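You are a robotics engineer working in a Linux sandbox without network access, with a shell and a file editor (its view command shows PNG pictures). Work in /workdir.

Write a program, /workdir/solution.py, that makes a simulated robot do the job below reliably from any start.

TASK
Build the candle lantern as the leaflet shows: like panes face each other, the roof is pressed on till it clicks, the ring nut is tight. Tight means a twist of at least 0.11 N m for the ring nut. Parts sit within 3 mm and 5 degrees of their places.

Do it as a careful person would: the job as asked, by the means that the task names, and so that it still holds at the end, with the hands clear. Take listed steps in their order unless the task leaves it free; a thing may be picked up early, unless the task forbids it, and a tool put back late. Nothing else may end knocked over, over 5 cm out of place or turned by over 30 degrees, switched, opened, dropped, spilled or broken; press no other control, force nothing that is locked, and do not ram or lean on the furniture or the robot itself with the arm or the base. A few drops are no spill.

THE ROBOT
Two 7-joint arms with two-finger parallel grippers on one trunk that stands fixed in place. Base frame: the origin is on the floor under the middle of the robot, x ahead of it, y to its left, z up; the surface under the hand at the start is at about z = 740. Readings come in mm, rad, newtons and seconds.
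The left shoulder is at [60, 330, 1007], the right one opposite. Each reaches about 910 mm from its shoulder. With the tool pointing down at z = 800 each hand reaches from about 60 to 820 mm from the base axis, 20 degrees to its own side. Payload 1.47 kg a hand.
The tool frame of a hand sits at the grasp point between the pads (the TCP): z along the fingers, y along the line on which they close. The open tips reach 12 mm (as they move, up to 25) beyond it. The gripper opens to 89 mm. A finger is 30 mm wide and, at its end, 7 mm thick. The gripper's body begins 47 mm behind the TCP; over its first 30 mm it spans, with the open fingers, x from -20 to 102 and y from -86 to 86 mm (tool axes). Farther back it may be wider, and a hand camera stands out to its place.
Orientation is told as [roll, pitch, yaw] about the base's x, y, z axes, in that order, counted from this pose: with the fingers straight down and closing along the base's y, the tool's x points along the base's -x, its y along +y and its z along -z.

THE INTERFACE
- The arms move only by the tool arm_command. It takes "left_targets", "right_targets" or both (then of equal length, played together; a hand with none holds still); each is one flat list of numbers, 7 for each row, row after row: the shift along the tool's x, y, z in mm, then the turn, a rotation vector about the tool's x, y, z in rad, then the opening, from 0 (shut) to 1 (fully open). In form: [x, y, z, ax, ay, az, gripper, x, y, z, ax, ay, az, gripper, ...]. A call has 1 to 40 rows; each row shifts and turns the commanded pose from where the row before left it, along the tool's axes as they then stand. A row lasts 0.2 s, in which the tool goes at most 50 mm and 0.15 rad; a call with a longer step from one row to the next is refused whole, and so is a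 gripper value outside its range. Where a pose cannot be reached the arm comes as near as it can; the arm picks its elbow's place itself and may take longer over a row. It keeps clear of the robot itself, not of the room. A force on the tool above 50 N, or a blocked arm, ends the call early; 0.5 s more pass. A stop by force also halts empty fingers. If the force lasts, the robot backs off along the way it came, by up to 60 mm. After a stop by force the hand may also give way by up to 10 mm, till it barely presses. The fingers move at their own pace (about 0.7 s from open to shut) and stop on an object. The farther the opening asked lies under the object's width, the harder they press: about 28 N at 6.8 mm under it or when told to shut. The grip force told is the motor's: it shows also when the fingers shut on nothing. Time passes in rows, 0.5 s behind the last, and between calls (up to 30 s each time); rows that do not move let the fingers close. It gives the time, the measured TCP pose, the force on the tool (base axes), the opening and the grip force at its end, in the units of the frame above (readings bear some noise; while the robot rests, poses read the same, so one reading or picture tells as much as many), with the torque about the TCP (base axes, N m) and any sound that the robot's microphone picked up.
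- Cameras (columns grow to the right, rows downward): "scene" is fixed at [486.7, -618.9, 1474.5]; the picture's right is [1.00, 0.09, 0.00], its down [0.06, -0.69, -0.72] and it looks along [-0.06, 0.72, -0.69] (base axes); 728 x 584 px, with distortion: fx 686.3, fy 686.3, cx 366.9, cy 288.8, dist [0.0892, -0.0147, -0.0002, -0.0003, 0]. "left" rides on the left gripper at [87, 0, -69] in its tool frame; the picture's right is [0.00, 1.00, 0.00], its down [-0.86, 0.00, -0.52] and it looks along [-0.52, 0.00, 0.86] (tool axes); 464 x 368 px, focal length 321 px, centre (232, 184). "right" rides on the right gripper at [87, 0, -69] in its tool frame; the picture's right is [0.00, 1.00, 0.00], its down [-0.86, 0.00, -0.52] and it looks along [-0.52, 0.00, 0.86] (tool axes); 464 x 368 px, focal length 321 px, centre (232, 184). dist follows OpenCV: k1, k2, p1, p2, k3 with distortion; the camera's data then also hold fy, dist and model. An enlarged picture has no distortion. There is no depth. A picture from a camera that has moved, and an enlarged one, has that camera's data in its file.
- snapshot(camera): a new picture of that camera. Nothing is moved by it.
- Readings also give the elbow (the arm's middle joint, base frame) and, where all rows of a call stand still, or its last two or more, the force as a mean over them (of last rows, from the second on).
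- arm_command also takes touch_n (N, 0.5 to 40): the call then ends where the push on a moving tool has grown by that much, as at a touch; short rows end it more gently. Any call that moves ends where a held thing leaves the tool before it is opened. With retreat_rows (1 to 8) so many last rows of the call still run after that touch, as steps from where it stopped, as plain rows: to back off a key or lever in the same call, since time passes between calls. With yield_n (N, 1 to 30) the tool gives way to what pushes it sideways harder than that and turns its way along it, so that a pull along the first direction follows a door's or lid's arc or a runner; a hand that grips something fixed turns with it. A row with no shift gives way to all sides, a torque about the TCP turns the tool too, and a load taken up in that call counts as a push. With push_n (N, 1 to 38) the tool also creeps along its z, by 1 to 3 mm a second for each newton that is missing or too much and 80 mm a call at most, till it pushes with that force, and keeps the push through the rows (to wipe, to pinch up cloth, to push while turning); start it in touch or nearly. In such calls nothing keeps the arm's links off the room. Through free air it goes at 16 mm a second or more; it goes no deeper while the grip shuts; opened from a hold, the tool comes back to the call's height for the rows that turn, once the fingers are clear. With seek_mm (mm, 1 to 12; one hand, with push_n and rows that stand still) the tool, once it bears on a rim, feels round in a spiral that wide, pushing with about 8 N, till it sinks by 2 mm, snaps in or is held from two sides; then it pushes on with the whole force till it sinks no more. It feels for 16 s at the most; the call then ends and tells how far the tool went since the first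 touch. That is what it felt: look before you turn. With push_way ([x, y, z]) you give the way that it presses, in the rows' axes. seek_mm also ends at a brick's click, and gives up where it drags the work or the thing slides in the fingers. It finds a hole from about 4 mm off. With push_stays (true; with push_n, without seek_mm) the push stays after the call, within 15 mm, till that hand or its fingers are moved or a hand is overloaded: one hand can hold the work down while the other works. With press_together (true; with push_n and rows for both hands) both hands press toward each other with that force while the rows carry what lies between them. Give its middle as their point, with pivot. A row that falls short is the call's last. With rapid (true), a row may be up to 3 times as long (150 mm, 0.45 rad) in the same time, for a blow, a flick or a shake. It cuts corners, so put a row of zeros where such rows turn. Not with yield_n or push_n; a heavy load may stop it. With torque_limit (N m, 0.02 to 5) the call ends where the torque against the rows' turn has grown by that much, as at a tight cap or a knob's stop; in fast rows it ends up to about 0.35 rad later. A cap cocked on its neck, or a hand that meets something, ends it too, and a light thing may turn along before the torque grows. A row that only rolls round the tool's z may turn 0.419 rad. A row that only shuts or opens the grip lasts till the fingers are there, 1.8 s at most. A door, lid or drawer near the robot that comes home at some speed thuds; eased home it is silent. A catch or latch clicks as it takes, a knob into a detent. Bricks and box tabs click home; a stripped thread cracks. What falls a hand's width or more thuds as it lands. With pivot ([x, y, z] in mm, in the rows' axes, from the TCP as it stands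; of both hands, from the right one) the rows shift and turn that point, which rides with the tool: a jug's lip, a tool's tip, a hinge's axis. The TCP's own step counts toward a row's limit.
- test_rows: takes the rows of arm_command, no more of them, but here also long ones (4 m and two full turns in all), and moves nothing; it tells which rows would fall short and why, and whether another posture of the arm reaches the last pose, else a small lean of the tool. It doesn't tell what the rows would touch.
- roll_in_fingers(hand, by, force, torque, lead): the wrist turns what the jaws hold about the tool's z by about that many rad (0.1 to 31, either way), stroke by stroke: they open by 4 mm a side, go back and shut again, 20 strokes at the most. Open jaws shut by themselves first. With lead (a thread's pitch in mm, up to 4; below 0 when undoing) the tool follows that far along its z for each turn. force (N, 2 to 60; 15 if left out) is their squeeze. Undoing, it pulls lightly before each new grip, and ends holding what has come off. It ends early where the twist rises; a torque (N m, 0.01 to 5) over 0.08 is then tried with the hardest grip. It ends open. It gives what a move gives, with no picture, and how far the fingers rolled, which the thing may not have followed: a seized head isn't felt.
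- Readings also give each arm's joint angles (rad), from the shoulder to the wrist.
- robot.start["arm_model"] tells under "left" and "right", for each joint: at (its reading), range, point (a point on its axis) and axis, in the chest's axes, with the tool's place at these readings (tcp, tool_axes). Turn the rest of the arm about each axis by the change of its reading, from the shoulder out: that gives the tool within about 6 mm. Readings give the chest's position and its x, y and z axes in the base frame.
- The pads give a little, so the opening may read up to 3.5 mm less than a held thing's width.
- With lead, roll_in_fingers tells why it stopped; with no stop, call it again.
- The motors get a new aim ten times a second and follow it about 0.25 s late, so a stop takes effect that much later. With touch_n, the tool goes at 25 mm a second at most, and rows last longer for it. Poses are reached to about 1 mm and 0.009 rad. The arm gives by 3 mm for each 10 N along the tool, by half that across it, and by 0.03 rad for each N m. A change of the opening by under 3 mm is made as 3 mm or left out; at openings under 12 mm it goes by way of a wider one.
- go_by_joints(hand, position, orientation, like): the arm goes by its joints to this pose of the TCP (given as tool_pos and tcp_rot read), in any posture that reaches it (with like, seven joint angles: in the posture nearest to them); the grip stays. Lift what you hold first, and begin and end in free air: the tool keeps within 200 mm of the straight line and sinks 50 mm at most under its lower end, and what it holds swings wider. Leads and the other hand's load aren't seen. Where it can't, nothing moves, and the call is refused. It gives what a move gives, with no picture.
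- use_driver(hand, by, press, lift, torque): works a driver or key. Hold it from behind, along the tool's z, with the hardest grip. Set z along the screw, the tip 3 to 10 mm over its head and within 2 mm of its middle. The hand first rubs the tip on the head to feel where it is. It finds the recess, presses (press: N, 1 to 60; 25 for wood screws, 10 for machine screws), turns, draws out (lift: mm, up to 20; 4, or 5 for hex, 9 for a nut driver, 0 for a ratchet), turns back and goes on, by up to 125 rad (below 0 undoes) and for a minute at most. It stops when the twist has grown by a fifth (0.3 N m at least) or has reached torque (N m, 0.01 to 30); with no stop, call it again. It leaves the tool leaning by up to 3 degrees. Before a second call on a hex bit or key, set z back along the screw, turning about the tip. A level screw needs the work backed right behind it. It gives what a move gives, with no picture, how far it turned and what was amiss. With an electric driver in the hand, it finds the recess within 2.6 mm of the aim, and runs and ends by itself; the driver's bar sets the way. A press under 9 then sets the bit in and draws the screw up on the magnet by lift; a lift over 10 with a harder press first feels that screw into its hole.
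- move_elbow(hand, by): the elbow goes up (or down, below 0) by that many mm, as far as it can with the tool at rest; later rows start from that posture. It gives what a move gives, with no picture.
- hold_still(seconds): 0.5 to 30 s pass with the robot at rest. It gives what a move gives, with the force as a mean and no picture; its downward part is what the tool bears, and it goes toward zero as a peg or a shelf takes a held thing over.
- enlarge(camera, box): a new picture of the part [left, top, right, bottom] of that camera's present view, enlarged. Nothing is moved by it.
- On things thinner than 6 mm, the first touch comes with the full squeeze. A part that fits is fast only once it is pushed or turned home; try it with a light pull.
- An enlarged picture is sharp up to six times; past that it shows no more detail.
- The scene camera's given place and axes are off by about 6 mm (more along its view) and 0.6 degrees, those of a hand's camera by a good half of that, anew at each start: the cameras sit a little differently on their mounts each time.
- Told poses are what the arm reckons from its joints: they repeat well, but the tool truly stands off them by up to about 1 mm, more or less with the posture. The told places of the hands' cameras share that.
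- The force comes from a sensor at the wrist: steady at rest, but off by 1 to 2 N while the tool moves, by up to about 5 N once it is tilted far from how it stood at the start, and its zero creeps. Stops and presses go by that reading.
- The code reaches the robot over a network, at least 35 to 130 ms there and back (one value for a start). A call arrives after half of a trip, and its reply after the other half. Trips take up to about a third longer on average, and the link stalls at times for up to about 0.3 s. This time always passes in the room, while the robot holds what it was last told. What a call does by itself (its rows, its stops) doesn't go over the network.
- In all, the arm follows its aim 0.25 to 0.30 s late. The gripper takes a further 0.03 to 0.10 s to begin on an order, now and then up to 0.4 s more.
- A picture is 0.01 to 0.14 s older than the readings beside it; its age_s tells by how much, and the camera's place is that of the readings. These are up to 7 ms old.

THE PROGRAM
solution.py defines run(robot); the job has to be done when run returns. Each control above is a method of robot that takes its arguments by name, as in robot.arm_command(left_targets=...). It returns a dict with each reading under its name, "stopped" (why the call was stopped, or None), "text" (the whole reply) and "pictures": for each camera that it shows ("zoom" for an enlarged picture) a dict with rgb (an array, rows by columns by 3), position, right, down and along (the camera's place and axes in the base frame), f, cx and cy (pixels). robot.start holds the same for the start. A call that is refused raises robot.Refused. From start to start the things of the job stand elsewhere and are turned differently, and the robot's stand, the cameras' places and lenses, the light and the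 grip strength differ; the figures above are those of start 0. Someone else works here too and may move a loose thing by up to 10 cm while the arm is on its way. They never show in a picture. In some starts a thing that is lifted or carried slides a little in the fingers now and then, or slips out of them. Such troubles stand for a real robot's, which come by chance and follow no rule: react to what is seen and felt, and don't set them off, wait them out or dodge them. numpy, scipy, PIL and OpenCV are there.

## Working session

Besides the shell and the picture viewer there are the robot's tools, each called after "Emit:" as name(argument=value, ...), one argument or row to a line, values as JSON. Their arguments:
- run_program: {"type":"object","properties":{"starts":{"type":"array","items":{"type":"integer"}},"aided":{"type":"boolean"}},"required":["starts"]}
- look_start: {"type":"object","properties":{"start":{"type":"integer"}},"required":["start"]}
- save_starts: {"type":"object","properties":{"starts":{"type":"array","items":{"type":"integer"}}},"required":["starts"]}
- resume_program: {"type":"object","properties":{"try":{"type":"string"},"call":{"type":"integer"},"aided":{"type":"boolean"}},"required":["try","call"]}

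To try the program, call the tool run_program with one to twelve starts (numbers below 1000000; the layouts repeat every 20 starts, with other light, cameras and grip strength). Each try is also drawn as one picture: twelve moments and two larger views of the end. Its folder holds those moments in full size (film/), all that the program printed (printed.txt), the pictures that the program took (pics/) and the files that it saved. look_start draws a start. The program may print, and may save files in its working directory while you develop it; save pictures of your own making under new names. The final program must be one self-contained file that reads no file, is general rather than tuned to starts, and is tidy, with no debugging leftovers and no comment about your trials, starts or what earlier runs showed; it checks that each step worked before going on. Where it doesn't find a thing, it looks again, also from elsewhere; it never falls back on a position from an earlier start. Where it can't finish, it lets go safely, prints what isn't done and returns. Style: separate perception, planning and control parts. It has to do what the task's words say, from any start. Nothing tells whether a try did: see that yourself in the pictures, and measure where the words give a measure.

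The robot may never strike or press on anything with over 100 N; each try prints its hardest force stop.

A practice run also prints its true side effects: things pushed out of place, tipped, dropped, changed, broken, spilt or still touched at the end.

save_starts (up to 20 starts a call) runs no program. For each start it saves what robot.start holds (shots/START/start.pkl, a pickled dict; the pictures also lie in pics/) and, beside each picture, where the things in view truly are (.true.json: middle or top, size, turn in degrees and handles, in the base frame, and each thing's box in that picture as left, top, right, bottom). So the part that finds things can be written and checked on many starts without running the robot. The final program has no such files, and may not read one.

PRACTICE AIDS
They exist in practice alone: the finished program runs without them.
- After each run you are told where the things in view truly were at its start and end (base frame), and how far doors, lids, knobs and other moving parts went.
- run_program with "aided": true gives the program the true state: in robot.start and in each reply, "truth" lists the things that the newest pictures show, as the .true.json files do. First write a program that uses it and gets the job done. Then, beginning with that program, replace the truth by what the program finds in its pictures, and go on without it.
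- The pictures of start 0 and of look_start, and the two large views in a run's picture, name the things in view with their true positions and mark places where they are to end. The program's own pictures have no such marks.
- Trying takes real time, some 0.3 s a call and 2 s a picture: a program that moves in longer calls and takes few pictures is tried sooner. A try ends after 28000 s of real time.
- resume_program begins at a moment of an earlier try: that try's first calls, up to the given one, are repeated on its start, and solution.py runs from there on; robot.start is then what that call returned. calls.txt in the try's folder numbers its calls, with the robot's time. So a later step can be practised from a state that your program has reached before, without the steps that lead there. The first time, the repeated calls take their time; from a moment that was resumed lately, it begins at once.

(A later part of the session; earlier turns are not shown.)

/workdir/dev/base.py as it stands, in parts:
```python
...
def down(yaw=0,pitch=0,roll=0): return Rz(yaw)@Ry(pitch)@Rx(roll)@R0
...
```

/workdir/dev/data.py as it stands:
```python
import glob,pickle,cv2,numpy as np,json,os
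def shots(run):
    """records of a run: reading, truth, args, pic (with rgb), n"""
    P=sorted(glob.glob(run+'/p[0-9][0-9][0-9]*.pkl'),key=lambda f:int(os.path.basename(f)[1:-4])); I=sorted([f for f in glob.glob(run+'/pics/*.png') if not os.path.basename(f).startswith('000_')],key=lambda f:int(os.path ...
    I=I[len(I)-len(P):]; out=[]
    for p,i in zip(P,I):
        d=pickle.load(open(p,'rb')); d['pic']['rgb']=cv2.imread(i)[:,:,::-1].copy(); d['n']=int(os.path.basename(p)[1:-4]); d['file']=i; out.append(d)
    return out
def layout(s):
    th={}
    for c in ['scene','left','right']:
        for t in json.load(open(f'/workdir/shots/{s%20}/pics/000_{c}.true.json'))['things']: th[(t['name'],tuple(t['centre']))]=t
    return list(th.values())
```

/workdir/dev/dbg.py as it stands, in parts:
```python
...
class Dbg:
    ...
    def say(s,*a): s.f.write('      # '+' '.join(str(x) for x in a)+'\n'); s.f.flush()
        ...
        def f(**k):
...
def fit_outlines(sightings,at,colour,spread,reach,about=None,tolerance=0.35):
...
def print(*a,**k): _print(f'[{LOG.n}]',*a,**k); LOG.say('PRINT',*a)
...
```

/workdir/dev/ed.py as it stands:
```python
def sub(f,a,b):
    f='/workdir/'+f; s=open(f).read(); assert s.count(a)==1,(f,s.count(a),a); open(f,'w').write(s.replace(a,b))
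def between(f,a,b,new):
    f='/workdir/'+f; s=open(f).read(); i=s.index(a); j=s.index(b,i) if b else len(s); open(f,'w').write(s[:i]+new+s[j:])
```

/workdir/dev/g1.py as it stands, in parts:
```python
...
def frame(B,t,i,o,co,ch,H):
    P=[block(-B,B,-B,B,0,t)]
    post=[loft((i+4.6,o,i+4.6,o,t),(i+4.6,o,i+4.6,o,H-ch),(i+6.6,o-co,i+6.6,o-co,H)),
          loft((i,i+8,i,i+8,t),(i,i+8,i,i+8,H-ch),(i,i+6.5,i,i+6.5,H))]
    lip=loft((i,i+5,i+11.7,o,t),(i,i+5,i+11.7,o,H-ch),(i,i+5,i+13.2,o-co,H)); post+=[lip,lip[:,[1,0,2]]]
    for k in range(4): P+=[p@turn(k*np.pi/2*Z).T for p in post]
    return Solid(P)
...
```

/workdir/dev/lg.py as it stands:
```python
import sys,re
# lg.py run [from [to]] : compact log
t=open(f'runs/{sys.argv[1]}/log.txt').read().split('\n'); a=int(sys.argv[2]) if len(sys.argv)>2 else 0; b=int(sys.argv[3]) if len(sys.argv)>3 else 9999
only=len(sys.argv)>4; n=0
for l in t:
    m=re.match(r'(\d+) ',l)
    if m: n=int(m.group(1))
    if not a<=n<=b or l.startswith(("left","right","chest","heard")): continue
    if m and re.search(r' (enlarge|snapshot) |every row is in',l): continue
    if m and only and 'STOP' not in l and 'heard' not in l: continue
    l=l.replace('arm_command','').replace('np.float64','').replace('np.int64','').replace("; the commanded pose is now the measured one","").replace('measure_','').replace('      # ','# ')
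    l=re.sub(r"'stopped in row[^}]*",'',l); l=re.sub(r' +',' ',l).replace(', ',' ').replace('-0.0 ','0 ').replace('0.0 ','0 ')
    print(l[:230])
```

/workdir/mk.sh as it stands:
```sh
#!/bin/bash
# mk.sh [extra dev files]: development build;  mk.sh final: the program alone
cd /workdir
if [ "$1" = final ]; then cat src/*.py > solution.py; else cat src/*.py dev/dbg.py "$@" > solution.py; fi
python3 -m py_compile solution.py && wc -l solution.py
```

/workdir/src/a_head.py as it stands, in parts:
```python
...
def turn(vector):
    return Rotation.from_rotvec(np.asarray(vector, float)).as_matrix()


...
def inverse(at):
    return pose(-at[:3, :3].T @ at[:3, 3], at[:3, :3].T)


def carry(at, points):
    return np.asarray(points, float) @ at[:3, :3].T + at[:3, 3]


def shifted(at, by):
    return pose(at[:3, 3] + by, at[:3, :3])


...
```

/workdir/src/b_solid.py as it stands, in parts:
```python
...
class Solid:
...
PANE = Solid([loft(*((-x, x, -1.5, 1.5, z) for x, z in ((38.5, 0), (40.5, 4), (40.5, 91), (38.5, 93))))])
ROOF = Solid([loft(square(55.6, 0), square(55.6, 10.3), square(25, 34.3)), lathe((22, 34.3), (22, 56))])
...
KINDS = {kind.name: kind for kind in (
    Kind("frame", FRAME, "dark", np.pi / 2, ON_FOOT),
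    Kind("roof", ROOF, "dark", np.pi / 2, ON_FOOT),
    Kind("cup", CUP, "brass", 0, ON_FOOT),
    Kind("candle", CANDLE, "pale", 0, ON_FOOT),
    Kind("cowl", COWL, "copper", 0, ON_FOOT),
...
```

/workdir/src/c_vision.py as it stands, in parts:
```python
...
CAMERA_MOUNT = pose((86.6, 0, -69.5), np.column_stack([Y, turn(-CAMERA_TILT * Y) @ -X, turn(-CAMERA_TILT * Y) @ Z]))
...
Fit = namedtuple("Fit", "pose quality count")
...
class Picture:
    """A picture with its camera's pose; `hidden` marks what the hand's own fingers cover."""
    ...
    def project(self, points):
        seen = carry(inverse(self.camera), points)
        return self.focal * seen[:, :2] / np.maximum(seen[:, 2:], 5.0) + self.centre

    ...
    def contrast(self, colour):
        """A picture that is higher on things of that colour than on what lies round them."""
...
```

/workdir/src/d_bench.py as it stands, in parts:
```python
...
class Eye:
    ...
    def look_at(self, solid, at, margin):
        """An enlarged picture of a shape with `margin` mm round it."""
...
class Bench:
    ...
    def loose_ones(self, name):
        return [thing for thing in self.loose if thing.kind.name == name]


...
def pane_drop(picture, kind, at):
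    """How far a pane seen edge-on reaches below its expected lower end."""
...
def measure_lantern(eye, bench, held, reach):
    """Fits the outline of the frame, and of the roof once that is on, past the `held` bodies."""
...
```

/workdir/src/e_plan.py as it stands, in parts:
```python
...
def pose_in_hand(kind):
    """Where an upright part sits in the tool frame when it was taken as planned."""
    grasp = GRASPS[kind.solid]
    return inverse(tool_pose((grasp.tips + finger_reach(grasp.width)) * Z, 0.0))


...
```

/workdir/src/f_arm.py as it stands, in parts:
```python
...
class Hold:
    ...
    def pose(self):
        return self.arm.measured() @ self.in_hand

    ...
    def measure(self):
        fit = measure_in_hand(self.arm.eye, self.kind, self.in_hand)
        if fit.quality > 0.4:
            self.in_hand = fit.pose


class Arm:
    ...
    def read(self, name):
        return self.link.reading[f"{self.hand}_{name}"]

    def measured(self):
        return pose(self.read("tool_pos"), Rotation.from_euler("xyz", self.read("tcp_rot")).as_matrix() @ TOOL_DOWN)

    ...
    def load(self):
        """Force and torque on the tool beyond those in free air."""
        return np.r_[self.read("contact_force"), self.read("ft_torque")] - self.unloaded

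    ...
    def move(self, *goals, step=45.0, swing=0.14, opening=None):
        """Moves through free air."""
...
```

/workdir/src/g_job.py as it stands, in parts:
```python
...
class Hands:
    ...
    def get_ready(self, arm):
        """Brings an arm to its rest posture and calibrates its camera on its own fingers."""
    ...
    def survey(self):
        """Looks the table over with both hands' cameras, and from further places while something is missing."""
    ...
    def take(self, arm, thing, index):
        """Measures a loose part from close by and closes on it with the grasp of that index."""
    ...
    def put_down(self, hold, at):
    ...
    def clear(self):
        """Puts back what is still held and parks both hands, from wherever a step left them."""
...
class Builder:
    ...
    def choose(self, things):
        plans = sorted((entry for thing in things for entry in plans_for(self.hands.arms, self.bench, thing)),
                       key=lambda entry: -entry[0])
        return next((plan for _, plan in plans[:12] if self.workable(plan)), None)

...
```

```bash
cd /workdir && grep "^      #" runs/016_start6/log.txt | grep -v "fit measure_in" | sed -n '14,70p' | cut -c9-170
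```

```text
HELD candle est d[-0.  -0.1  2.1] r[0. 0. 0.] | true d[ 0.1 -0.2  2.5] tilt 0 yaw 11
fit measure_lantern dark q0.94 n298 d[-0.52  0.78  0.5 ] r[0.   0.   0.13] at[442.79 -33.52 739.9 ] yaw80.4
HELD candle est d[ 0.3 -0.1  1.8] r[ 0.  -0.5  0. ] | true d[-0.3  0.2  2.7] tilt 0 yaw 11
fit measure_lantern dark q0.89 n273 d[0.11 0.   0.08] r[ 0.    0.   -0.01] at[442.89 -33.52 739.98] yaw80.4
STEP lower candle True excess 0.2 xy [ 0.2 -0.1] load [0.   0.1  0.9  0.02 0.   0.  ]
STEP settle candle True excess 0.2 xy  load [0.   0.1  0.9  0.02 0.   0.  ]
===== orange pane cpu 3
PLAN orange pane left>left wound 0.4/0.5 room 16/27
fit measure_thing orange q0.99 n91 d[-0.68  0.63 -0.43] r[-0.    0.   -0.23] at[423.67 185.87 745.57] yaw-0.2
HELD orange pane est d[ 0.   0.  18.9] r[-0.  0.  0.] | true d[-0.2  0.6 -0.2] tilt 0 yaw 0
fit measure_lantern dark q0.90 n372 d[-0.3  -0.14 -0.36] r[0.   0.   0.01] at[442.59 -33.66 739.63] yaw80.4
STEP lower orange pane False excess -11.4 xy [-0.5  0.7] load [-0.2   0.    0.1  -0.01 -0.01  0.  ]
HELD orange pane est d[ 0.  -0.  17.9] r[ 0.  0. -0.] | true d[-0.6  0.1 -0.7] tilt 0 yaw 0
fit measure_lantern dark q0.91 n364 d[-0.08  0.38 -0.25] r[ 0.    0.   -0.14] at[442.51 -33.28 739.37] yaw80.3
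STEP lower orange pane False excess -11.1 xy [ 0.2 -0.9] load [ 0.   -0.1   0.1   0.03 -0.01  0.  ]
HELD orange pane est d[-0.  -0.  18.6] r[ 0.  0. -0.] | true d[-0.6 -0.2 -0.7] tilt 0 yaw -0
fit measure_lantern dark q0.93 n358 d[ 0.38 -0.1   0.16] r[0.   0.   0.07] at[442.88 -33.38 739.53] yaw80.3
STEP lower orange pane False excess -10.8 xy [-0.   0.3] load [-0.3   0.    0.3  -0.01 -0.04 -0.01]
HELD orange pane est d[-0.  -0.  17.7] r[ 0.  0. -0.] | true d[-1.  -0.4 -0.4] tilt 0 yaw 0
fit measure_lantern dark q0.94 n364 d[-0.18  0.22  0.1 ] r[ 0.    0.   -0.14] at[442.7  -33.16 739.64] yaw80.2
STEP lower orange pane False excess -12.9 xy [-0.6 -0.6] load [0.1  0.   0.2  0.   0.02 0.  ]
PRINT Looking again, as the orange pane does not go home.
fit lantern_in_place dark q0.97 n321 d[-0.53  0.7   1.13] r[-0.   -0.   -0.16] at[442.18 -32.46 740.76] yaw80.0
SURVEY [443. -33. 794.] True True [('roof', 461, -247, 768), ('cowl', 368, -378, 746), ('nut', 236, 160, 748), ('green pane', 424, 84, 792), ('green pane', 424, 1
===== orange pane cpu 5
PLAN orange pane left>left wound 0.4/0.5 room 16/27
fit measure_thing orange q0.76 n90 d[-2.67  1.55  0.04] r[ 0.   -0.   -0.01] at[425.04 182.17 746.04] yaw-0.0
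PRINT Looking again, as the part slipped out of the fingers.
fit lantern_in_place dark q0.97 n320 d[-0.58  0.56  1.1 ] r[-0.   -0.   -0.16] at[442.12 -32.61 740.74] yaw80.0
fit lantern_in_place dark q0.97 n786 d[-0.3   0.42  0.57] r[-0.   -0.   -0.13] at[442.4  -32.74 740.21] yaw80.1
SURVEY [443. -33. 794.] True True [('roof', 462, -246, 768), ('cowl', 368, -378, 746), ('nut', 236, 159, 748), ('green pane', 424, 83, 792), ('orange pane', 424, 
===== orange pane cpu 11
PLAN orange pane left>left wound 0.4/0.5 room 16/27
fit measure_thing orange q0.04 n98 d[-0.67 -2.84  0.01] r[ 0.   -0.   -1.25] at[419.74 175.61 746.01] yaw-1.2
PRINT Looking again, as the orange pane is not seen where it was.
fit lantern_in_place dark q0.97 n321 d[-0.49  0.67  1.07] r[-0.   -0.   -0.12] at[442.22 -32.49 740.71] yaw80.1
SURVEY [443. -33. 794.] True True [('roof', 461, -247, 768), ('cowl', 368, -377, 746), ('nut', 237, 159, 748), ('green pane', 423, 83, 792), ('green pane', 423, 1
===== orange pane cpu 12
PLAN orange pane left>left wound 0.4/0.5 room 16/27
fit measure_thing orange q0.02 n98 d[-0.28 -3.38  0.03] r[ 0.   -0.    1.71] at[419.78 175.23 746.03] yaw1.7
PRINT Stopped, as the orange pane is not seen where it was.
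PRINT Not done: orange pane, orange pane, green pane, green pane, roof, cowl, nut.
```

```bash
cd /workdir && ls runs/016_start6/fit_* | sed -n '12,16p'; F=$(grep -B1 "HELD orange" runs/016_start6/log.txt | head -0); python3 - <<'EOF'
import glob,cv2,numpy as np
fs=sorted(glob.glob('runs/016_start6/fit_*'))
print([f[-12:-4] for f in fs[:20]])
ims=[cv2.imread(f) for f in fs[11:13]]
cv2.imwrite('view/a.png',np.hstack(ims))
EOF
ls runs/016_start4/film | head -20
```

```text
runs/016_start6/fit_0082_012.jpg
runs/016_start6/fit_0083_013.jpg
runs/016_start6/fit_0090_014.jpg
runs/016_start6/fit_0091_015.jpg
runs/016_start6/fit_0097_016.jpg
['0034_001', '0039_002', '0040_003', '0042_004', '0043_005', '0058_006', '0064_007', '0065_008', '0067_009', '0068_010', '0077_011', '0082_012', '0083_013', '0090_014', '0091_015', '0097_016', '0098_017', '0105_018', '0106_019', '0133_020']
00_0s.png
01_20s.png
02_30s.png
03_49s.png
04_68s.png
05_81s.png
06_102s.png
07_117s.png
08_136s.png
09_161s.png
10_180s.png
11_207s.png
```

View /workdir/view/a.png

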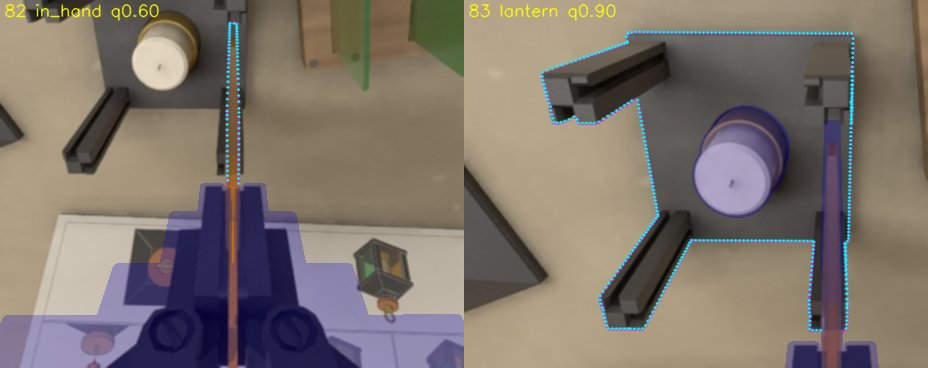

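```bash
cd /workdir && cat dev/off.py | head -30; cat > dev/t3.py <<'EOF'
import sys,glob,pickle; sys.path.insert(0,'/workdir/dev')
exec(''.join(open(f).read() for f in sorted(glob.glob('/workdir/src/*.py'))))
from data import shots
np.set_printoptions(precision=2,suppress=True,linewidth=200)
def picture_of(run,d):
    h=d['args']['camera']; st=pickle.load(open(sorted(glob.glob(run+'/state*.pk'))[-1],'rb'))['arms'][h=='right']; shot=d['pic']; r=d['reading']
    l,_,rr=np.linalg.svd(np.column_stack([shot["right"],shot["down"],shot["along"]]))
    return Picture(shot,pose(r[h+'_tool_pos'],l@rr@CAMERA_MOUNT[:3,:3].T),st['mount'],r[h+'_grip_width'],st['tint'])
if __name__=='__main__':
  run='runs/016_start6'; S={d['n']:d for d in shots(run)}; ims=[]
  for n in (82,83):
    p=picture_of(run,S[n]); k=KINDS['orange pane']; at=p.tool@pose_in_hand(k)
    hs=np.arange(-30,40,3.0); c=p.contrast('orange')
    for y in (0,4):
        sp=p.project(carry(at,[(40.5,y,z) for z in hs])).astype(np.float32)
        print(n,y,cv2.remap(c,sp[None,:,0],sp[None,:,1],1)[0])
    u,v=p.project(carry(at,[(40.5,0,0)]))[0]; im=cv2.getRectSubPix(p.rgb,(60,80),(u,v)); im=cv2.resize(im,None,fx=5,fy=5,interpolation=cv2.INTER_CUBIC); cv2.line(im,(0,200),(60,200),(255,255,0)); ims.append(im)
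  cv2.imwrite('view/a.png',(255*(np.clip(np.hstack(ims),0,255)/255)**.7)[:,:,::-1])
EOF
python3 dev/t3.py
```

```text
import sys,time
for f in ('a_head','b_solid','c_vision'): exec(open(f'/workdir/src/{f}.py').read())
exec(open('/workdir/dev/data.py').read())
np.set_printoptions(precision=2,suppress=True,linewidth=200)
def toolof(d):
    h=d['args']['camera']; p=d['pic']; u,_,vt=np.linalg.svd(np.column_stack([p['right'],p['down'],p['along']]))
    return pose(d['reading'][h+'_tool_pos'],u@vt@CAMERA_MOUNT[:3,:3].T)
def wof(d): return d['reading'][d['args']['camera']+'_grip_width']
def sheet(ims,cols,f):
    h=max(i.shape[0] for i in ims); w=max(i.shape[1] for i in ims); W=np.zeros((h*((len(ims)+cols-1)//cols),w*cols,3),np.uint8)
    for k,i in enumerate(ims): W[h*(k//cols):h*(k//cols)+i.shape[0],w*(k%cols):w*(k%cols)+i.shape[1]]=i
    cv2.imwrite(f,W[:,:,::-1])
def draw(p,items,hidden=None,scale=1,gamma=.75):
    im=cv2.resize((255*(p.rgb/255)**gamma).astype(np.uint8),None,fx=scale,fy=scale,interpolation=cv2.INTER_CUBIC)
    for so,at in items:
        for q in (outline(p,so,at,p.hidden if hidden is None else hidden)[1]+.5)*scale-.5: cv2.circle(im,(int(q[0]*16),int(q[1]*16)),12,(0,255,255),-1,cv2.LINE_AA,4)
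    return im
82 0 [1.11 1.13 1.14 1.02 1.   1.17 1.32 1.32 1.32 1.33 1.32 1.29 1.23 1.23 1.21 1.19 1.17 1.27 1.58 1.65 1.49 1.49 1.51 1.49]
82 4 [ 0.3   0.28  0.21  0.29  0.36  0.22  0.19  0.18  0.16  0.13  0.32  0.24  0.21  0.15  0.12  0.08  0.05 -0.01 -0.02 -0.03 -0.05 -0.07 -0.1  -0.14]
83 0 [1.15 1.16 1.17 1.03 1.   1.17 1.35 1.37 1.36 1.36 1.38 1.35 1.3  0.   0.   0.   0.   0.   0.   0.   0.   0.   0.   0.  ]
83 4 [0.21 0.27 0.2  0.22 0.21 0.14 0.13 0.11 0.1  0.07 0.28 0.15 0.1  0.   0.   0.   0.   0.   0.   0.   0.   0.   0.   0.  ][ WARN:0@0.541] global loadsave.cpp:1063 imwrite_ Unsupported depth image for selected encoder is fallbacked to CV_8U.
```

View /workdir/view/a.png

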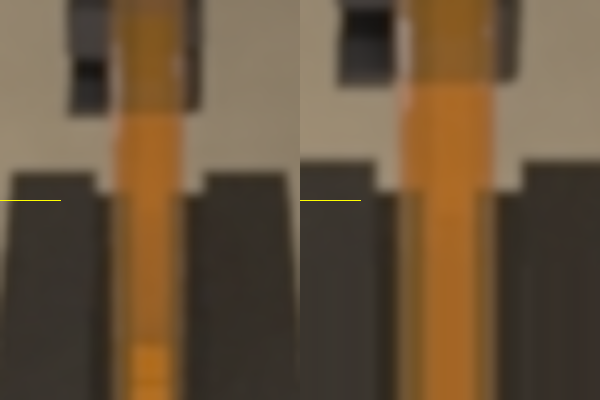

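```bash
cd /workdir && sed -i 's/(40.5,y,z)/(-40.5,y,z)/; s/\[(40.5,0,0)\]/[(-40.5,0,0)]/' dev/t3.py && python3 dev/t3.py 2>/dev/null
```

```text
82 0 [-0.27 -0.27 -0.27 -0.27 -0.26 -0.26 -0.27 -0.26 -0.27 -0.26 -0.1   0.39  0.78  0.85  0.93  0.79  0.35  0.35  0.35  0.36  0.37  0.39  0.4   0.41]
82 4 [-0.27 -0.27 -0.27 -0.27 -0.27 -0.26 -0.26 -0.27 -0.27 -0.27 -0.28 -0.27 -0.27 -0.26 -0.27 -0.27 -0.28 -0.27 -0.27 -0.26 -0.24 -0.22 -0.21 -0.19]
83 0 [-0.27 -0.27 -0.27 -0.27 -0.27 -0.27 -0.26 -0.27 -0.27 -0.27 -0.22  0.34  0.83  0.9   0.98  0.83  0.35  0.36  0.37  0.36  0.37  0.4   0.41  0.42]
83 4 [-0.27 -0.27 -0.27 -0.27 -0.26 -0.26 -0.27 -0.27 -0.26 -0.28 -0.27 -0.27 -0.27 -0.27 -0.27 -0.28 -0.27 -0.27 -0.27 -0.27 -0.26 -0.24 -0.23 -0.2 ]
```

View /workdir/view/a.png

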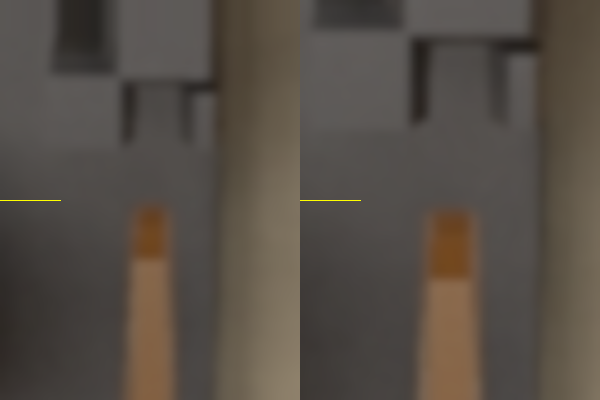

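```bash
cd /workdir && python3 - <<'EOF'
exec(open('/workdir/dev/ed.py').read())
between('src/d_bench.py','def pane_drop(','def measure_lantern(','''def measure_pane_in_hand(eye, kind, in_hand):
    """A held pane is seen edge-on, as a stripe; where that ends tells how far the pane has slid down."""
    heights = np.arange(-45, 30, 0.5)
    lines = [np.column_stack([np.full(len(heights), -40.5), np.full(len(heights), y), heights]) for y in (0, -4, 4)]
    picture = eye.look_at(Solid(lines), eye.arm.measured() @ in_hand, 4)
    contrast = picture.contrast(kind.colour)
    spots = np.array([picture.project(carry(picture.tool @ in_hand, line)) for line in lines], np.float32)
    middle, left, right = cv2.remap(contrast, spots[..., 0], spots[..., 1], cv2.INTER_LINEAR, borderMode=cv2.BORDER_REPLICATE)
    stripe = np.clip(middle - (left + right) / 2, 0, 0.4) / 0.4
    score, end = max((stripe[(heights > end) & (heights < end + 12)].mean() - stripe[heights < end].mean(), end)
                     for end in heights[16:-24])
    drop = 3.0 - end
    return Fit(shifted(in_hand, drop * Z) if abs(drop) > 2.5 else in_hand, score, len(heights))


def measure_in_hand(eye, kind, in_hand):
    """Fits a held part, which may have slid or turned between the pads. The pose is in the tool frame."""
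    if kind.solid is PANE:
        return measure_pane_in_hand(eye, kind, in_hand)
    picture = eye.look_at(kind.solid, eye.arm.measured() @ in_hand, 14)
    spread = (1, 0.1, 3, 0, 0.02, 0.05 if kind.solid is ROOF else 0)

    def fit(down, tilt):
        start = picture.tool @ pose(down * Z, turn(tilt * Y)) @ in_hand
        return fit_outlines([(picture, kind.solid, picture.hidden)], start, kind.colour, spread, 3.0, about=picture.tool)

    best = fit(0, 0)
    if best.quality < 0.75:
        best = max([best] + [fit(down, tilt) for down in (0, 5, 10) for tilt in (-0.07, 0, 0.07)], key=lambda fit: fit.quality)
    return best._replace(pose=inverse(picture.tool) @ best.pose)


''')
EOF
cat > dev/e9.py <<'EOF'
def _body(robot):
    b=Builder(robot); H=b.hands
    for a in H.arms: H.get_ready(a)
    H.survey()
    for name in ('cup','cup','candle','roof'):
        th=b.bench.loose_ones(name)
        if not th: print(name,'missing'); continue
        try:
            plan=b.choose(th); hold=H.take(plan.picker,plan.thing,plan.grasp); a=hold.arm; base=a.aim.copy(); out=[]
            def rep():
                hold.measure(); out.append(open('log.txt').read().strip().split('\n')[-1].split('est')[1].replace('  ',' ')+f' w{a.width}')
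            for d in ((0,0,15),(0,0,30),(0,0,80),(0,0,130),(-30,0,130),(0,0,130),(0,0,30)):
                a.move(shifted(base,d),step=30.0); rep()
            H.put_down(hold,hold.origin)
        except Setback as s:
            out.append(str(s)); H.clear(); H.survey()
        LOG.say('RESULT',name,'\n         '.join(['']+out))
_run=_body
EOF
./mk.sh dev/e9.py
```

```text
1676 solution.py
```

Emit:
run_program(
  starts=[4,0,6],
  aided=true,
)

```text
start 4: the program ran to its end; ended at 167 s after 149 calls; force stops 0; side effects: none; picture: runs/017_start4/film.png
truly, at the start (base frame, mm): lantern frame middle [455.0, 30.0, 794.0], turned 66.0 degrees; votive cup middle [530.0, -114.0, 754.0], turned -38.0 degrees; votive candle middle [295.0, 150.0, 767.0], turned 75.0 degrees; orange glass pane middle [474.0, 288.0, 792.0], turned 0.0 degrees; green glass pane middle [474.0, 184.0, 792.0], turned 0.0 degrees; orange glass pane middle [474.0, 236.0, 792.0], turned 0.0 degrees; green glass pane middle [474.0, 132.0, 792.0], turned 0.0 degrees; copper cowl middle [433.0, -282.0, 746.0], turned -3.0 degrees; lantern roof middle [349.0, -155.0, 778.0], turned 70.0 degrees; ring nut middle [331.0, 19.0, 748.0], turned -32.0 degrees
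truly, at the end (base frame, mm): lantern frame middle [455.0, 30.0, 794.0], turned 66.0 degrees; votive cup middle [529.0, -114.0, 754.0], turned 22.0 degrees; votive candle middle [295.0, 150.0, 767.0], turned 59.0 degrees; orange glass pane middle [474.0, 288.0, 792.0], turned 0.0 degrees; green glass pane middle [474.0, 184.0, 792.0], turned 0.0 degrees; orange glass pane middle [474.0, 236.0, 792.0], turned 0.0 degrees; green glass pane middle [474.0, 132.0, 792.0], turned 0.0 degrees; copper cowl middle [433.0, -282.0, 746.0], turned -3.0 degrees; lantern roof middle [348.0, -159.0, 778.0], turned 35.0 degrees; ring nut middle [331.0, 19.0, 748.0], turned -32.0 degrees

start 0: the program ran to its end; ended at 137 s after 130 calls; force stops 0; side effects: none; picture: runs/017_start0/film.png
truly, at the start (base frame, mm): lantern frame middle [506.0, 11.0, 794.0], turned 123.0 degrees; votive cup middle [387.0, 96.0, 754.0], turned -173.0 degrees; votive candle middle [357.0, 21.0, 767.0], turned 155.0 degrees; orange glass pane middle [474.0, 288.0, 792.0], turned 0.0 degrees; green glass pane middle [474.0, 184.0, 792.0], turned 0.0 degrees; orange glass pane middle [474.0, 236.0, 792.0], turned 0.0 degrees; green glass pane middle [474.0, 132.0, 792.0], turned 0.0 degrees; copper cowl middle [334.0, -99.0, 746.0], turned 159.0 degrees; lantern roof middle [455.0, -146.0, 778.0], turned 173.0 degrees; ring nut middle [303.0, -190.0, 748.0], turned -139.0 degrees; leaflet middle [771.0, -38.0, 873.0], turned -73.0 degrees
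truly, at the end (base frame, mm): lantern frame middle [506.0, 11.0, 794.0], turned 123.0 degrees; votive cup middle [388.0, 96.0, 754.0], turned 127.0 degrees; votive candle middle [357.0, 22.0, 767.0], turned 150.0 degrees; orange glass pane middle [474.0, 288.0, 792.0], turned 0.0 degrees; green glass pane middle [474.0, 184.0, 792.0], turned 0.0 degrees; orange glass pane middle [474.0, 236.0, 792.0], turned 0.0 degrees; green glass pane middle [474.0, 132.0, 792.0], turned 0.0 degrees; copper cowl middle [334.0, -99.0, 746.0], turned 159.0 degrees; lantern roof middle [455.0, -146.0, 778.0], turned 173.0 degrees; ring nut middle [303.0, -190.0, 748.0], turned -139.0 degrees; leaflet middle [771.0, -38.0, 873.0], turned -73.0 degrees

start 6: the program ran to its end; ended at 45 s after 40 calls; force stops 0; side effects: none; picture: runs/017_start6/film.png
truly, at the start (base frame, mm): lantern frame middle [443.0, -34.0, 794.0], turned 170.0 degrees; votive cup middle [339.0, 108.0, 754.0], turned -108.0 degrees; votive candle middle [391.0, 295.0, 767.0], turned -77.0 degrees; orange glass pane middle [424.0, 238.0, 792.0], turned 0.0 degrees; green glass pane middle [424.0, 134.0, 792.0], turned 0.0 degrees; orange glass pane middle [424.0, 186.0, 792.0], turned 0.0 degrees; green glass pane middle [424.0, 82.0, 792.0], turned 0.0 degrees; copper cowl middle [368.0, -379.0, 746.0], turned -91.0 degrees; lantern roof middle [462.0, -247.0, 778.0], turned 12.0 degrees; ring nut middle [237.0, 160.0, 748.0], turned 178.0 degrees; leaflet middle [730.0, 1.0, 873.0], turned -102.0 degrees
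truly, at the end (base frame, mm): lantern frame middle [443.0, -34.0, 794.0], turned 170.0 degrees; votive cup middle [292.0, 38.0, 754.0], turned -109.0 degrees; orange glass pane middle [424.0, 238.0, 792.0], turned 0.0 degrees; green glass pane middle [424.0, 134.0, 792.0], turned 0.0 degrees; orange glass pane middle [424.0, 186.0, 792.0], turned 0.0 degrees; copper cowl middle [368.0, -379.0, 746.0], turned -91.0 degrees; lantern roof middle [462.0, -247.0, 778.0], turned 12.0 degrees; ring nut middle [237.0, 160.0, 748.0], turned 178.0 degrees; leaflet middle [730.0, 1.0, 873.0], turned -102.0 degrees
[37] ['le "solution.py", line 1303, in close_on', 'File "solution.py", line 1655, in run', 'File "solution.py", line 1674, in _body'] UnboundLocalError: cannot access local variable 'out' where it is not associated with a value
```

```bash
cd /workdir && for s in 4 0; do grep -A7 "RESULT" runs/017_start$s/log.txt | grep -v "^[0-9]\|^--" | sed 's/  */ /g' | cut -c1-110; done; python3 dev/lg.py 017_start6 30 38 | cut -c1-150
```

```text
 # RESULT cup 
 d[-0.8 0. 0. ] r[-0. -0.2 -0. ] | true d[-0.7 -0.6 -0.4] tilt 0 yaw -8 w40.0
 d[-0.9 0. 0.1] r[-0. -0.3 -0. ] | true d[-0.4 0.4 0.1] tilt 0 yaw -8 w40.0
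 d[-0.9 0. 0.1] r[-0. -0.3 -0. ] | true d[-1. 0.6 0.5] tilt 0 yaw -8 w40.0
 d[-0.9 0. 0.1] r[-0. -0.2 -0. ] | true d[-1. -0.2 -0.2] tilt 0 yaw -8 w40.0
 d[-0.9 0. 0.2] r[-0. -0.3 -0. ] | true d[-0.9 -0.1 0.4] tilt 0 yaw -8 w40.0
 d[-0.9 0. 0.1] r[-0. -0.3 -0. ] | true d[-1.4 -0.2 0.1] tilt 0 yaw -8 w40.0
 d[-0.9 0. 0.1] r[-0. -0.2 -0. ] | true d[-1. 0.6 -0.3] tilt 0 yaw -8 w40.0
 # RESULT cup 
 d[-0.4 -0. -0.2] r[ 0. -0.3 -0. ] | true d[-0.3 0.1 0.2] tilt 0 yaw 22 w40.4
 d[-0.5 -0. -0.1] r[ 0. -0.3 -0. ] | true d[-0.6 -0.2 0.3] tilt 0 yaw 22 w40.4
 d[-0.5 -0. -0.1] r[ 0. -0.4 -0. ] | true d[-0.2 0.5 -0.6] tilt 0 yaw 22 w40.4
 d[-0.5 -0. -0.1] r[-0. -0.4 -0. ] | true d[-0.9 -0.2 0.2] tilt 0 yaw 22 w40.4
 d[-0.5 -0. -0.1] r[ 0. -0.5 -0. ] | true d[-0.5 0.2 0.2] tilt 0 yaw 22 w40.4
 d[-0.5 -0. -0.1] r[-0. -0.5 -0. ] | true d[-1.2 0.1 0.1] tilt 0 yaw 22 w40.4
 d[-0.5 -0. -0.1] r[ 0. -0.5 -0. ] | true d[-0.9 0.4 -0.1] tilt 0 yaw 22 w40.4
 # RESULT candle 
 d[-0. -0.2 -0.8] r[ 0. -0.5 0. ] | true d[ 0.2 -0.2 -0.5] tilt 0 yaw -30 w33.6
 d[ 0.4 -0.2 -2.3] r[ 0. 0.4 -0. ] | true d[-0.8 0.2 -0.3] tilt 0 yaw -30 w33.6
 d[-0.1 -0.2 -0.8] r[ 0. -0.4 -0. ] | true d[-0.9 0.3 -0.3] tilt 0 yaw -30 w33.6
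 d[-0.1 -0.2 -0.8] r[ 0. -0.4 -0. ] | true d[-0.3 0.5 -0.4] tilt 0 yaw -30 w33.6
 d[-0.1 -0.2 -0.7] r[ 0. -0.3 -0. ] | true d[-0.2 -0.1 -0.9] tilt 0 yaw -30 w33.6
 d[-0.2 -0.2 -0.7] r[ 0. -0.3 -0. ] | true d[-0.4 -0.3 -0.3] tilt 1 yaw -30 w33.6
 d[ 0.3 -0.2 -2.3] r[ 0. 0.7 -0. ] | true d[-0.4 0.6 -0.7] tilt 1 yaw -30 w33.6
 # RESULT roof 
 d[-0.3 -0.1 0.1] r[0. 0.1 0. ] | true d[ 0.4 0.4 -10.2] tilt 0 yaw 0 w44.0
 d[-0.3 -0.1 0.2] r[-0. 0.1 0. ] | true d[-0.5 -0.1 -9.5] tilt 0 yaw 0 w44.0
 d[-0.4 -0.1 0.2] r[0. 0.1 0.1] | true d[ -0.2 -0.1 -10.4] tilt 0 yaw 0 w44.0
 d[-0.4 -0.1 0.2] r[0. 0.1 0. ] | true d[ -0.4 -0.2 -10. ] tilt 0 yaw 0 w44.0
 d[-0.4 -0.1 0.2] r[0. 0.1 0. ] | true d[ 0.1 -0.1 -10.2] tilt 0 yaw 0 w44.0
 d[-0.4 -0.1 0.2] r[0. 0.1 0. ] | true d[-0.5 0.2 -9.8] tilt 0 yaw 0 w44.0
 d[-0.4 -0.1 0.2] r[0. 0.1 0.1] | true d[ -0.1 -0. -10.3] tilt 0 yaw 0 w44.0
 # RESULT cup 
 d[-0.1 -0. -0. ] r[0. 0.2 0. ] | true d[-0.6 -0.1 0.5] tilt 0 yaw -23 w40.4
 d[-0.1 0. 0. ] r[ 0. 0.2 -0. ] | true d[-0.5 0. 0.6] tilt 0 yaw -23 w40.4
 d[-0.1 0. 0.1] r[ 0. 0.1 -0. ] | true d[-0.2 0.4 0. ] tilt 0 yaw -23 w40.4
 d[-0.1 0. 0.2] r[ 0. 0. -0.] | true d[0.3 0.3 0.5] tilt 0 yaw -23 w40.4
 d[-0.2 0. 0.2] r[ 0. 0. -0.] | true d[-0.3 0.8 0.3] tilt 0 yaw -23 w40.4
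 d[-0.2 0. 0.2] r[0. 0. 0.] | true d[-0.4 -0.1 -0.1] tilt 0 yaw -23 w40.4
 d[-0.2 0. 0.1] r[ 0. 0.1 -0. ] | true d[-0.1 -0.4 0.5] tilt 0 yaw -23 w40.4
 # RESULT cup 
 d[ 0. 0. -0.4] r[ 0. 0.4 -0. ] | true d[-0.4 -0. 0.4] tilt 0 yaw 37 w40.0
 d[-0.1 0. -0.3] r[-0. 0.4 -0. ] | true d[-0.4 -0.1 -0.2] tilt 0 yaw 37 w40.0
 d[-0.1 0. -0.3] r[-0. 0.3 -0. ] | true d[-0.7 0.4 -0.2] tilt 0 yaw 37 w40.0
 d[-0.1 0. -0.2] r[-0. 0.1 0. ] | true d[-0.4 0.4 0.6] tilt 0 yaw 37 w40.0
 d[-0.1 0. -0.2] r[-0. 0.1 0. ] | true d[-0.5 0.6 0.4] tilt 0 yaw 37 w40.0
 d[-0.1 0. -0.2] r[-0. 0. 0.] | true d[ 0.1 0.6 -0.2] tilt 0 yaw 37 w40.0
 d[-0.1 0. -0.3] r[-0. 0.4 0. ] | true d[ 0.1 -0.1 -0. ] tilt 0 yaw 37 w40.0
 # RESULT candle 
 d[ 0.2 -0.1 -0.6] r[ 0. -0.6 0. ] | true d[ 0.3 0.2 -0. ] tilt 0 yaw -25 w34.0
 d[ 0.3 -0.1 -0.6] r[ 0. -0.9 -0. ] | true d[-0.1 -0.2 -0.3] tilt 0 yaw -30 w33.6
 d[ 0.4 -0.1 -0.7] r[ 0. -1.2 -0. ] | true d[0.4 0.2 0.1] tilt 0 yaw -30 w33.6
 d[ 0.5 -0.1 -0.7] r[ 0. -1.4 -0. ] | true d[-0.1 -0.3 -0.3] tilt 0 yaw -30 w33.6
 d[ 0.3 -0.1 -0.5] r[ 0. -1.2 -0. ] | true d[ 0.2 -0.1 -0.3] tilt 0 yaw -30 w33.6
 d[ 1. -0.1 -2.7] r[ 0. 0.1 -0. ] | true d[-0.5 -0.1 0.1] tilt 0 yaw -30 w33.6
 d[ 0.3 -0.1 -0.6] r[ 0. -0.9 -0. ] | true d[0.3 0.7 0.4] tilt 0 yaw -30 w33.6
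 # RESULT roof 
 d[-0.2 -0. -0.3] r[-0. 0.3 0.1] | true d[ -0.7 -0.3 -10.3] tilt 0 yaw -0 w43.9
 d[-0.3 -0. -0.3] r[0. 0.3 0.1] | true d[-0.7 -0.4 -9.7] tilt 0 yaw -0 w43.9
 d[-0.3 0. -0.3] r[-0. 0.3 0.1] | true d[-0.5 -0.2 -9.7] tilt 0 yaw -0 w43.9
 d[-0.3 0. -0.3] r[-0. 0.2 0.1] | true d[ -0.4 0.2 -10.3] tilt 0 yaw -0 w43.9
 d[-0.3 0. -0.3] r[-0. 0.3 0.1] | true d[ -0.1 -0.2 -10. ] tilt 0 yaw -0 w43.9
 d[-0.3 0. -0.3] r[-0. 0.2 0.1] | true d[ -0.3 -0.2 -10.2] tilt 0 yaw -0 w43.9
 d[-0.3 0. -0.3] r[-0. 0.3 0.1] | true d[ 0.1 -0.1 -10.5] tilt 0 yaw -0 w43.9
30 36.2 Rx10 [341.5 -470.4 1019.9] [0 0.255 -0.597] F[0.2 0.1 0.0] T[-0.01 0.03 0.01] w88.8/0 q7 -2.527
# PLAN cup left>left wound 0.7/0.6 room 16/40
32 37.2 Lx2 [339.6 470.4 1020.4] [-0.002 0.253 0.601] F[0.3 0.3 -0.3] T[-0.04 0.06 0.0] w88.8/0.1 q7 -2.522
33 40 Lx11 [338.1 108.7 857.6] [-0.004 0.003 0.002] F[-0.1 0.1 -0.1] T[-0.01 -0.01 0.0] w58.0/0.2 q7 -2.311
# fit thing brass q0.99 n175 d[-0.33 0. 0.36] r[-0. 0. 0.] at[338.95 108.21 740.36] yaw0.0
35 41.1 Lx2 [338.4 108.0 823.5] [-0.004 0.003 0.002] F[0.2 0.2 -0.3] T[-0.03 0.03 0.0] w58.0/0.1 q7 -2.363
36 43.5 {'touch_n': 5.0} Lx9 [338.4 108.4 777.9] [-0.004 0.003 0.002] F[0 0.2 0.0] T[-0.04 -0.01 0.0] w58.0/0.1 q7 -2.51
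37 44.9 Lx2 [338.3 108.4 777.9] [-0.004 0.003 0.002] F[0 0.3 0.0] T[-0.04 -0.01 0.01] w30.8/0.2 q7 -2.51
# PRINT ['le "solution.py" line 1303 in close_on' 'File "solution.py" line 1655 in run' 'File "solution.py" line 1674 in _body'] UnboundLocalError: ca
```

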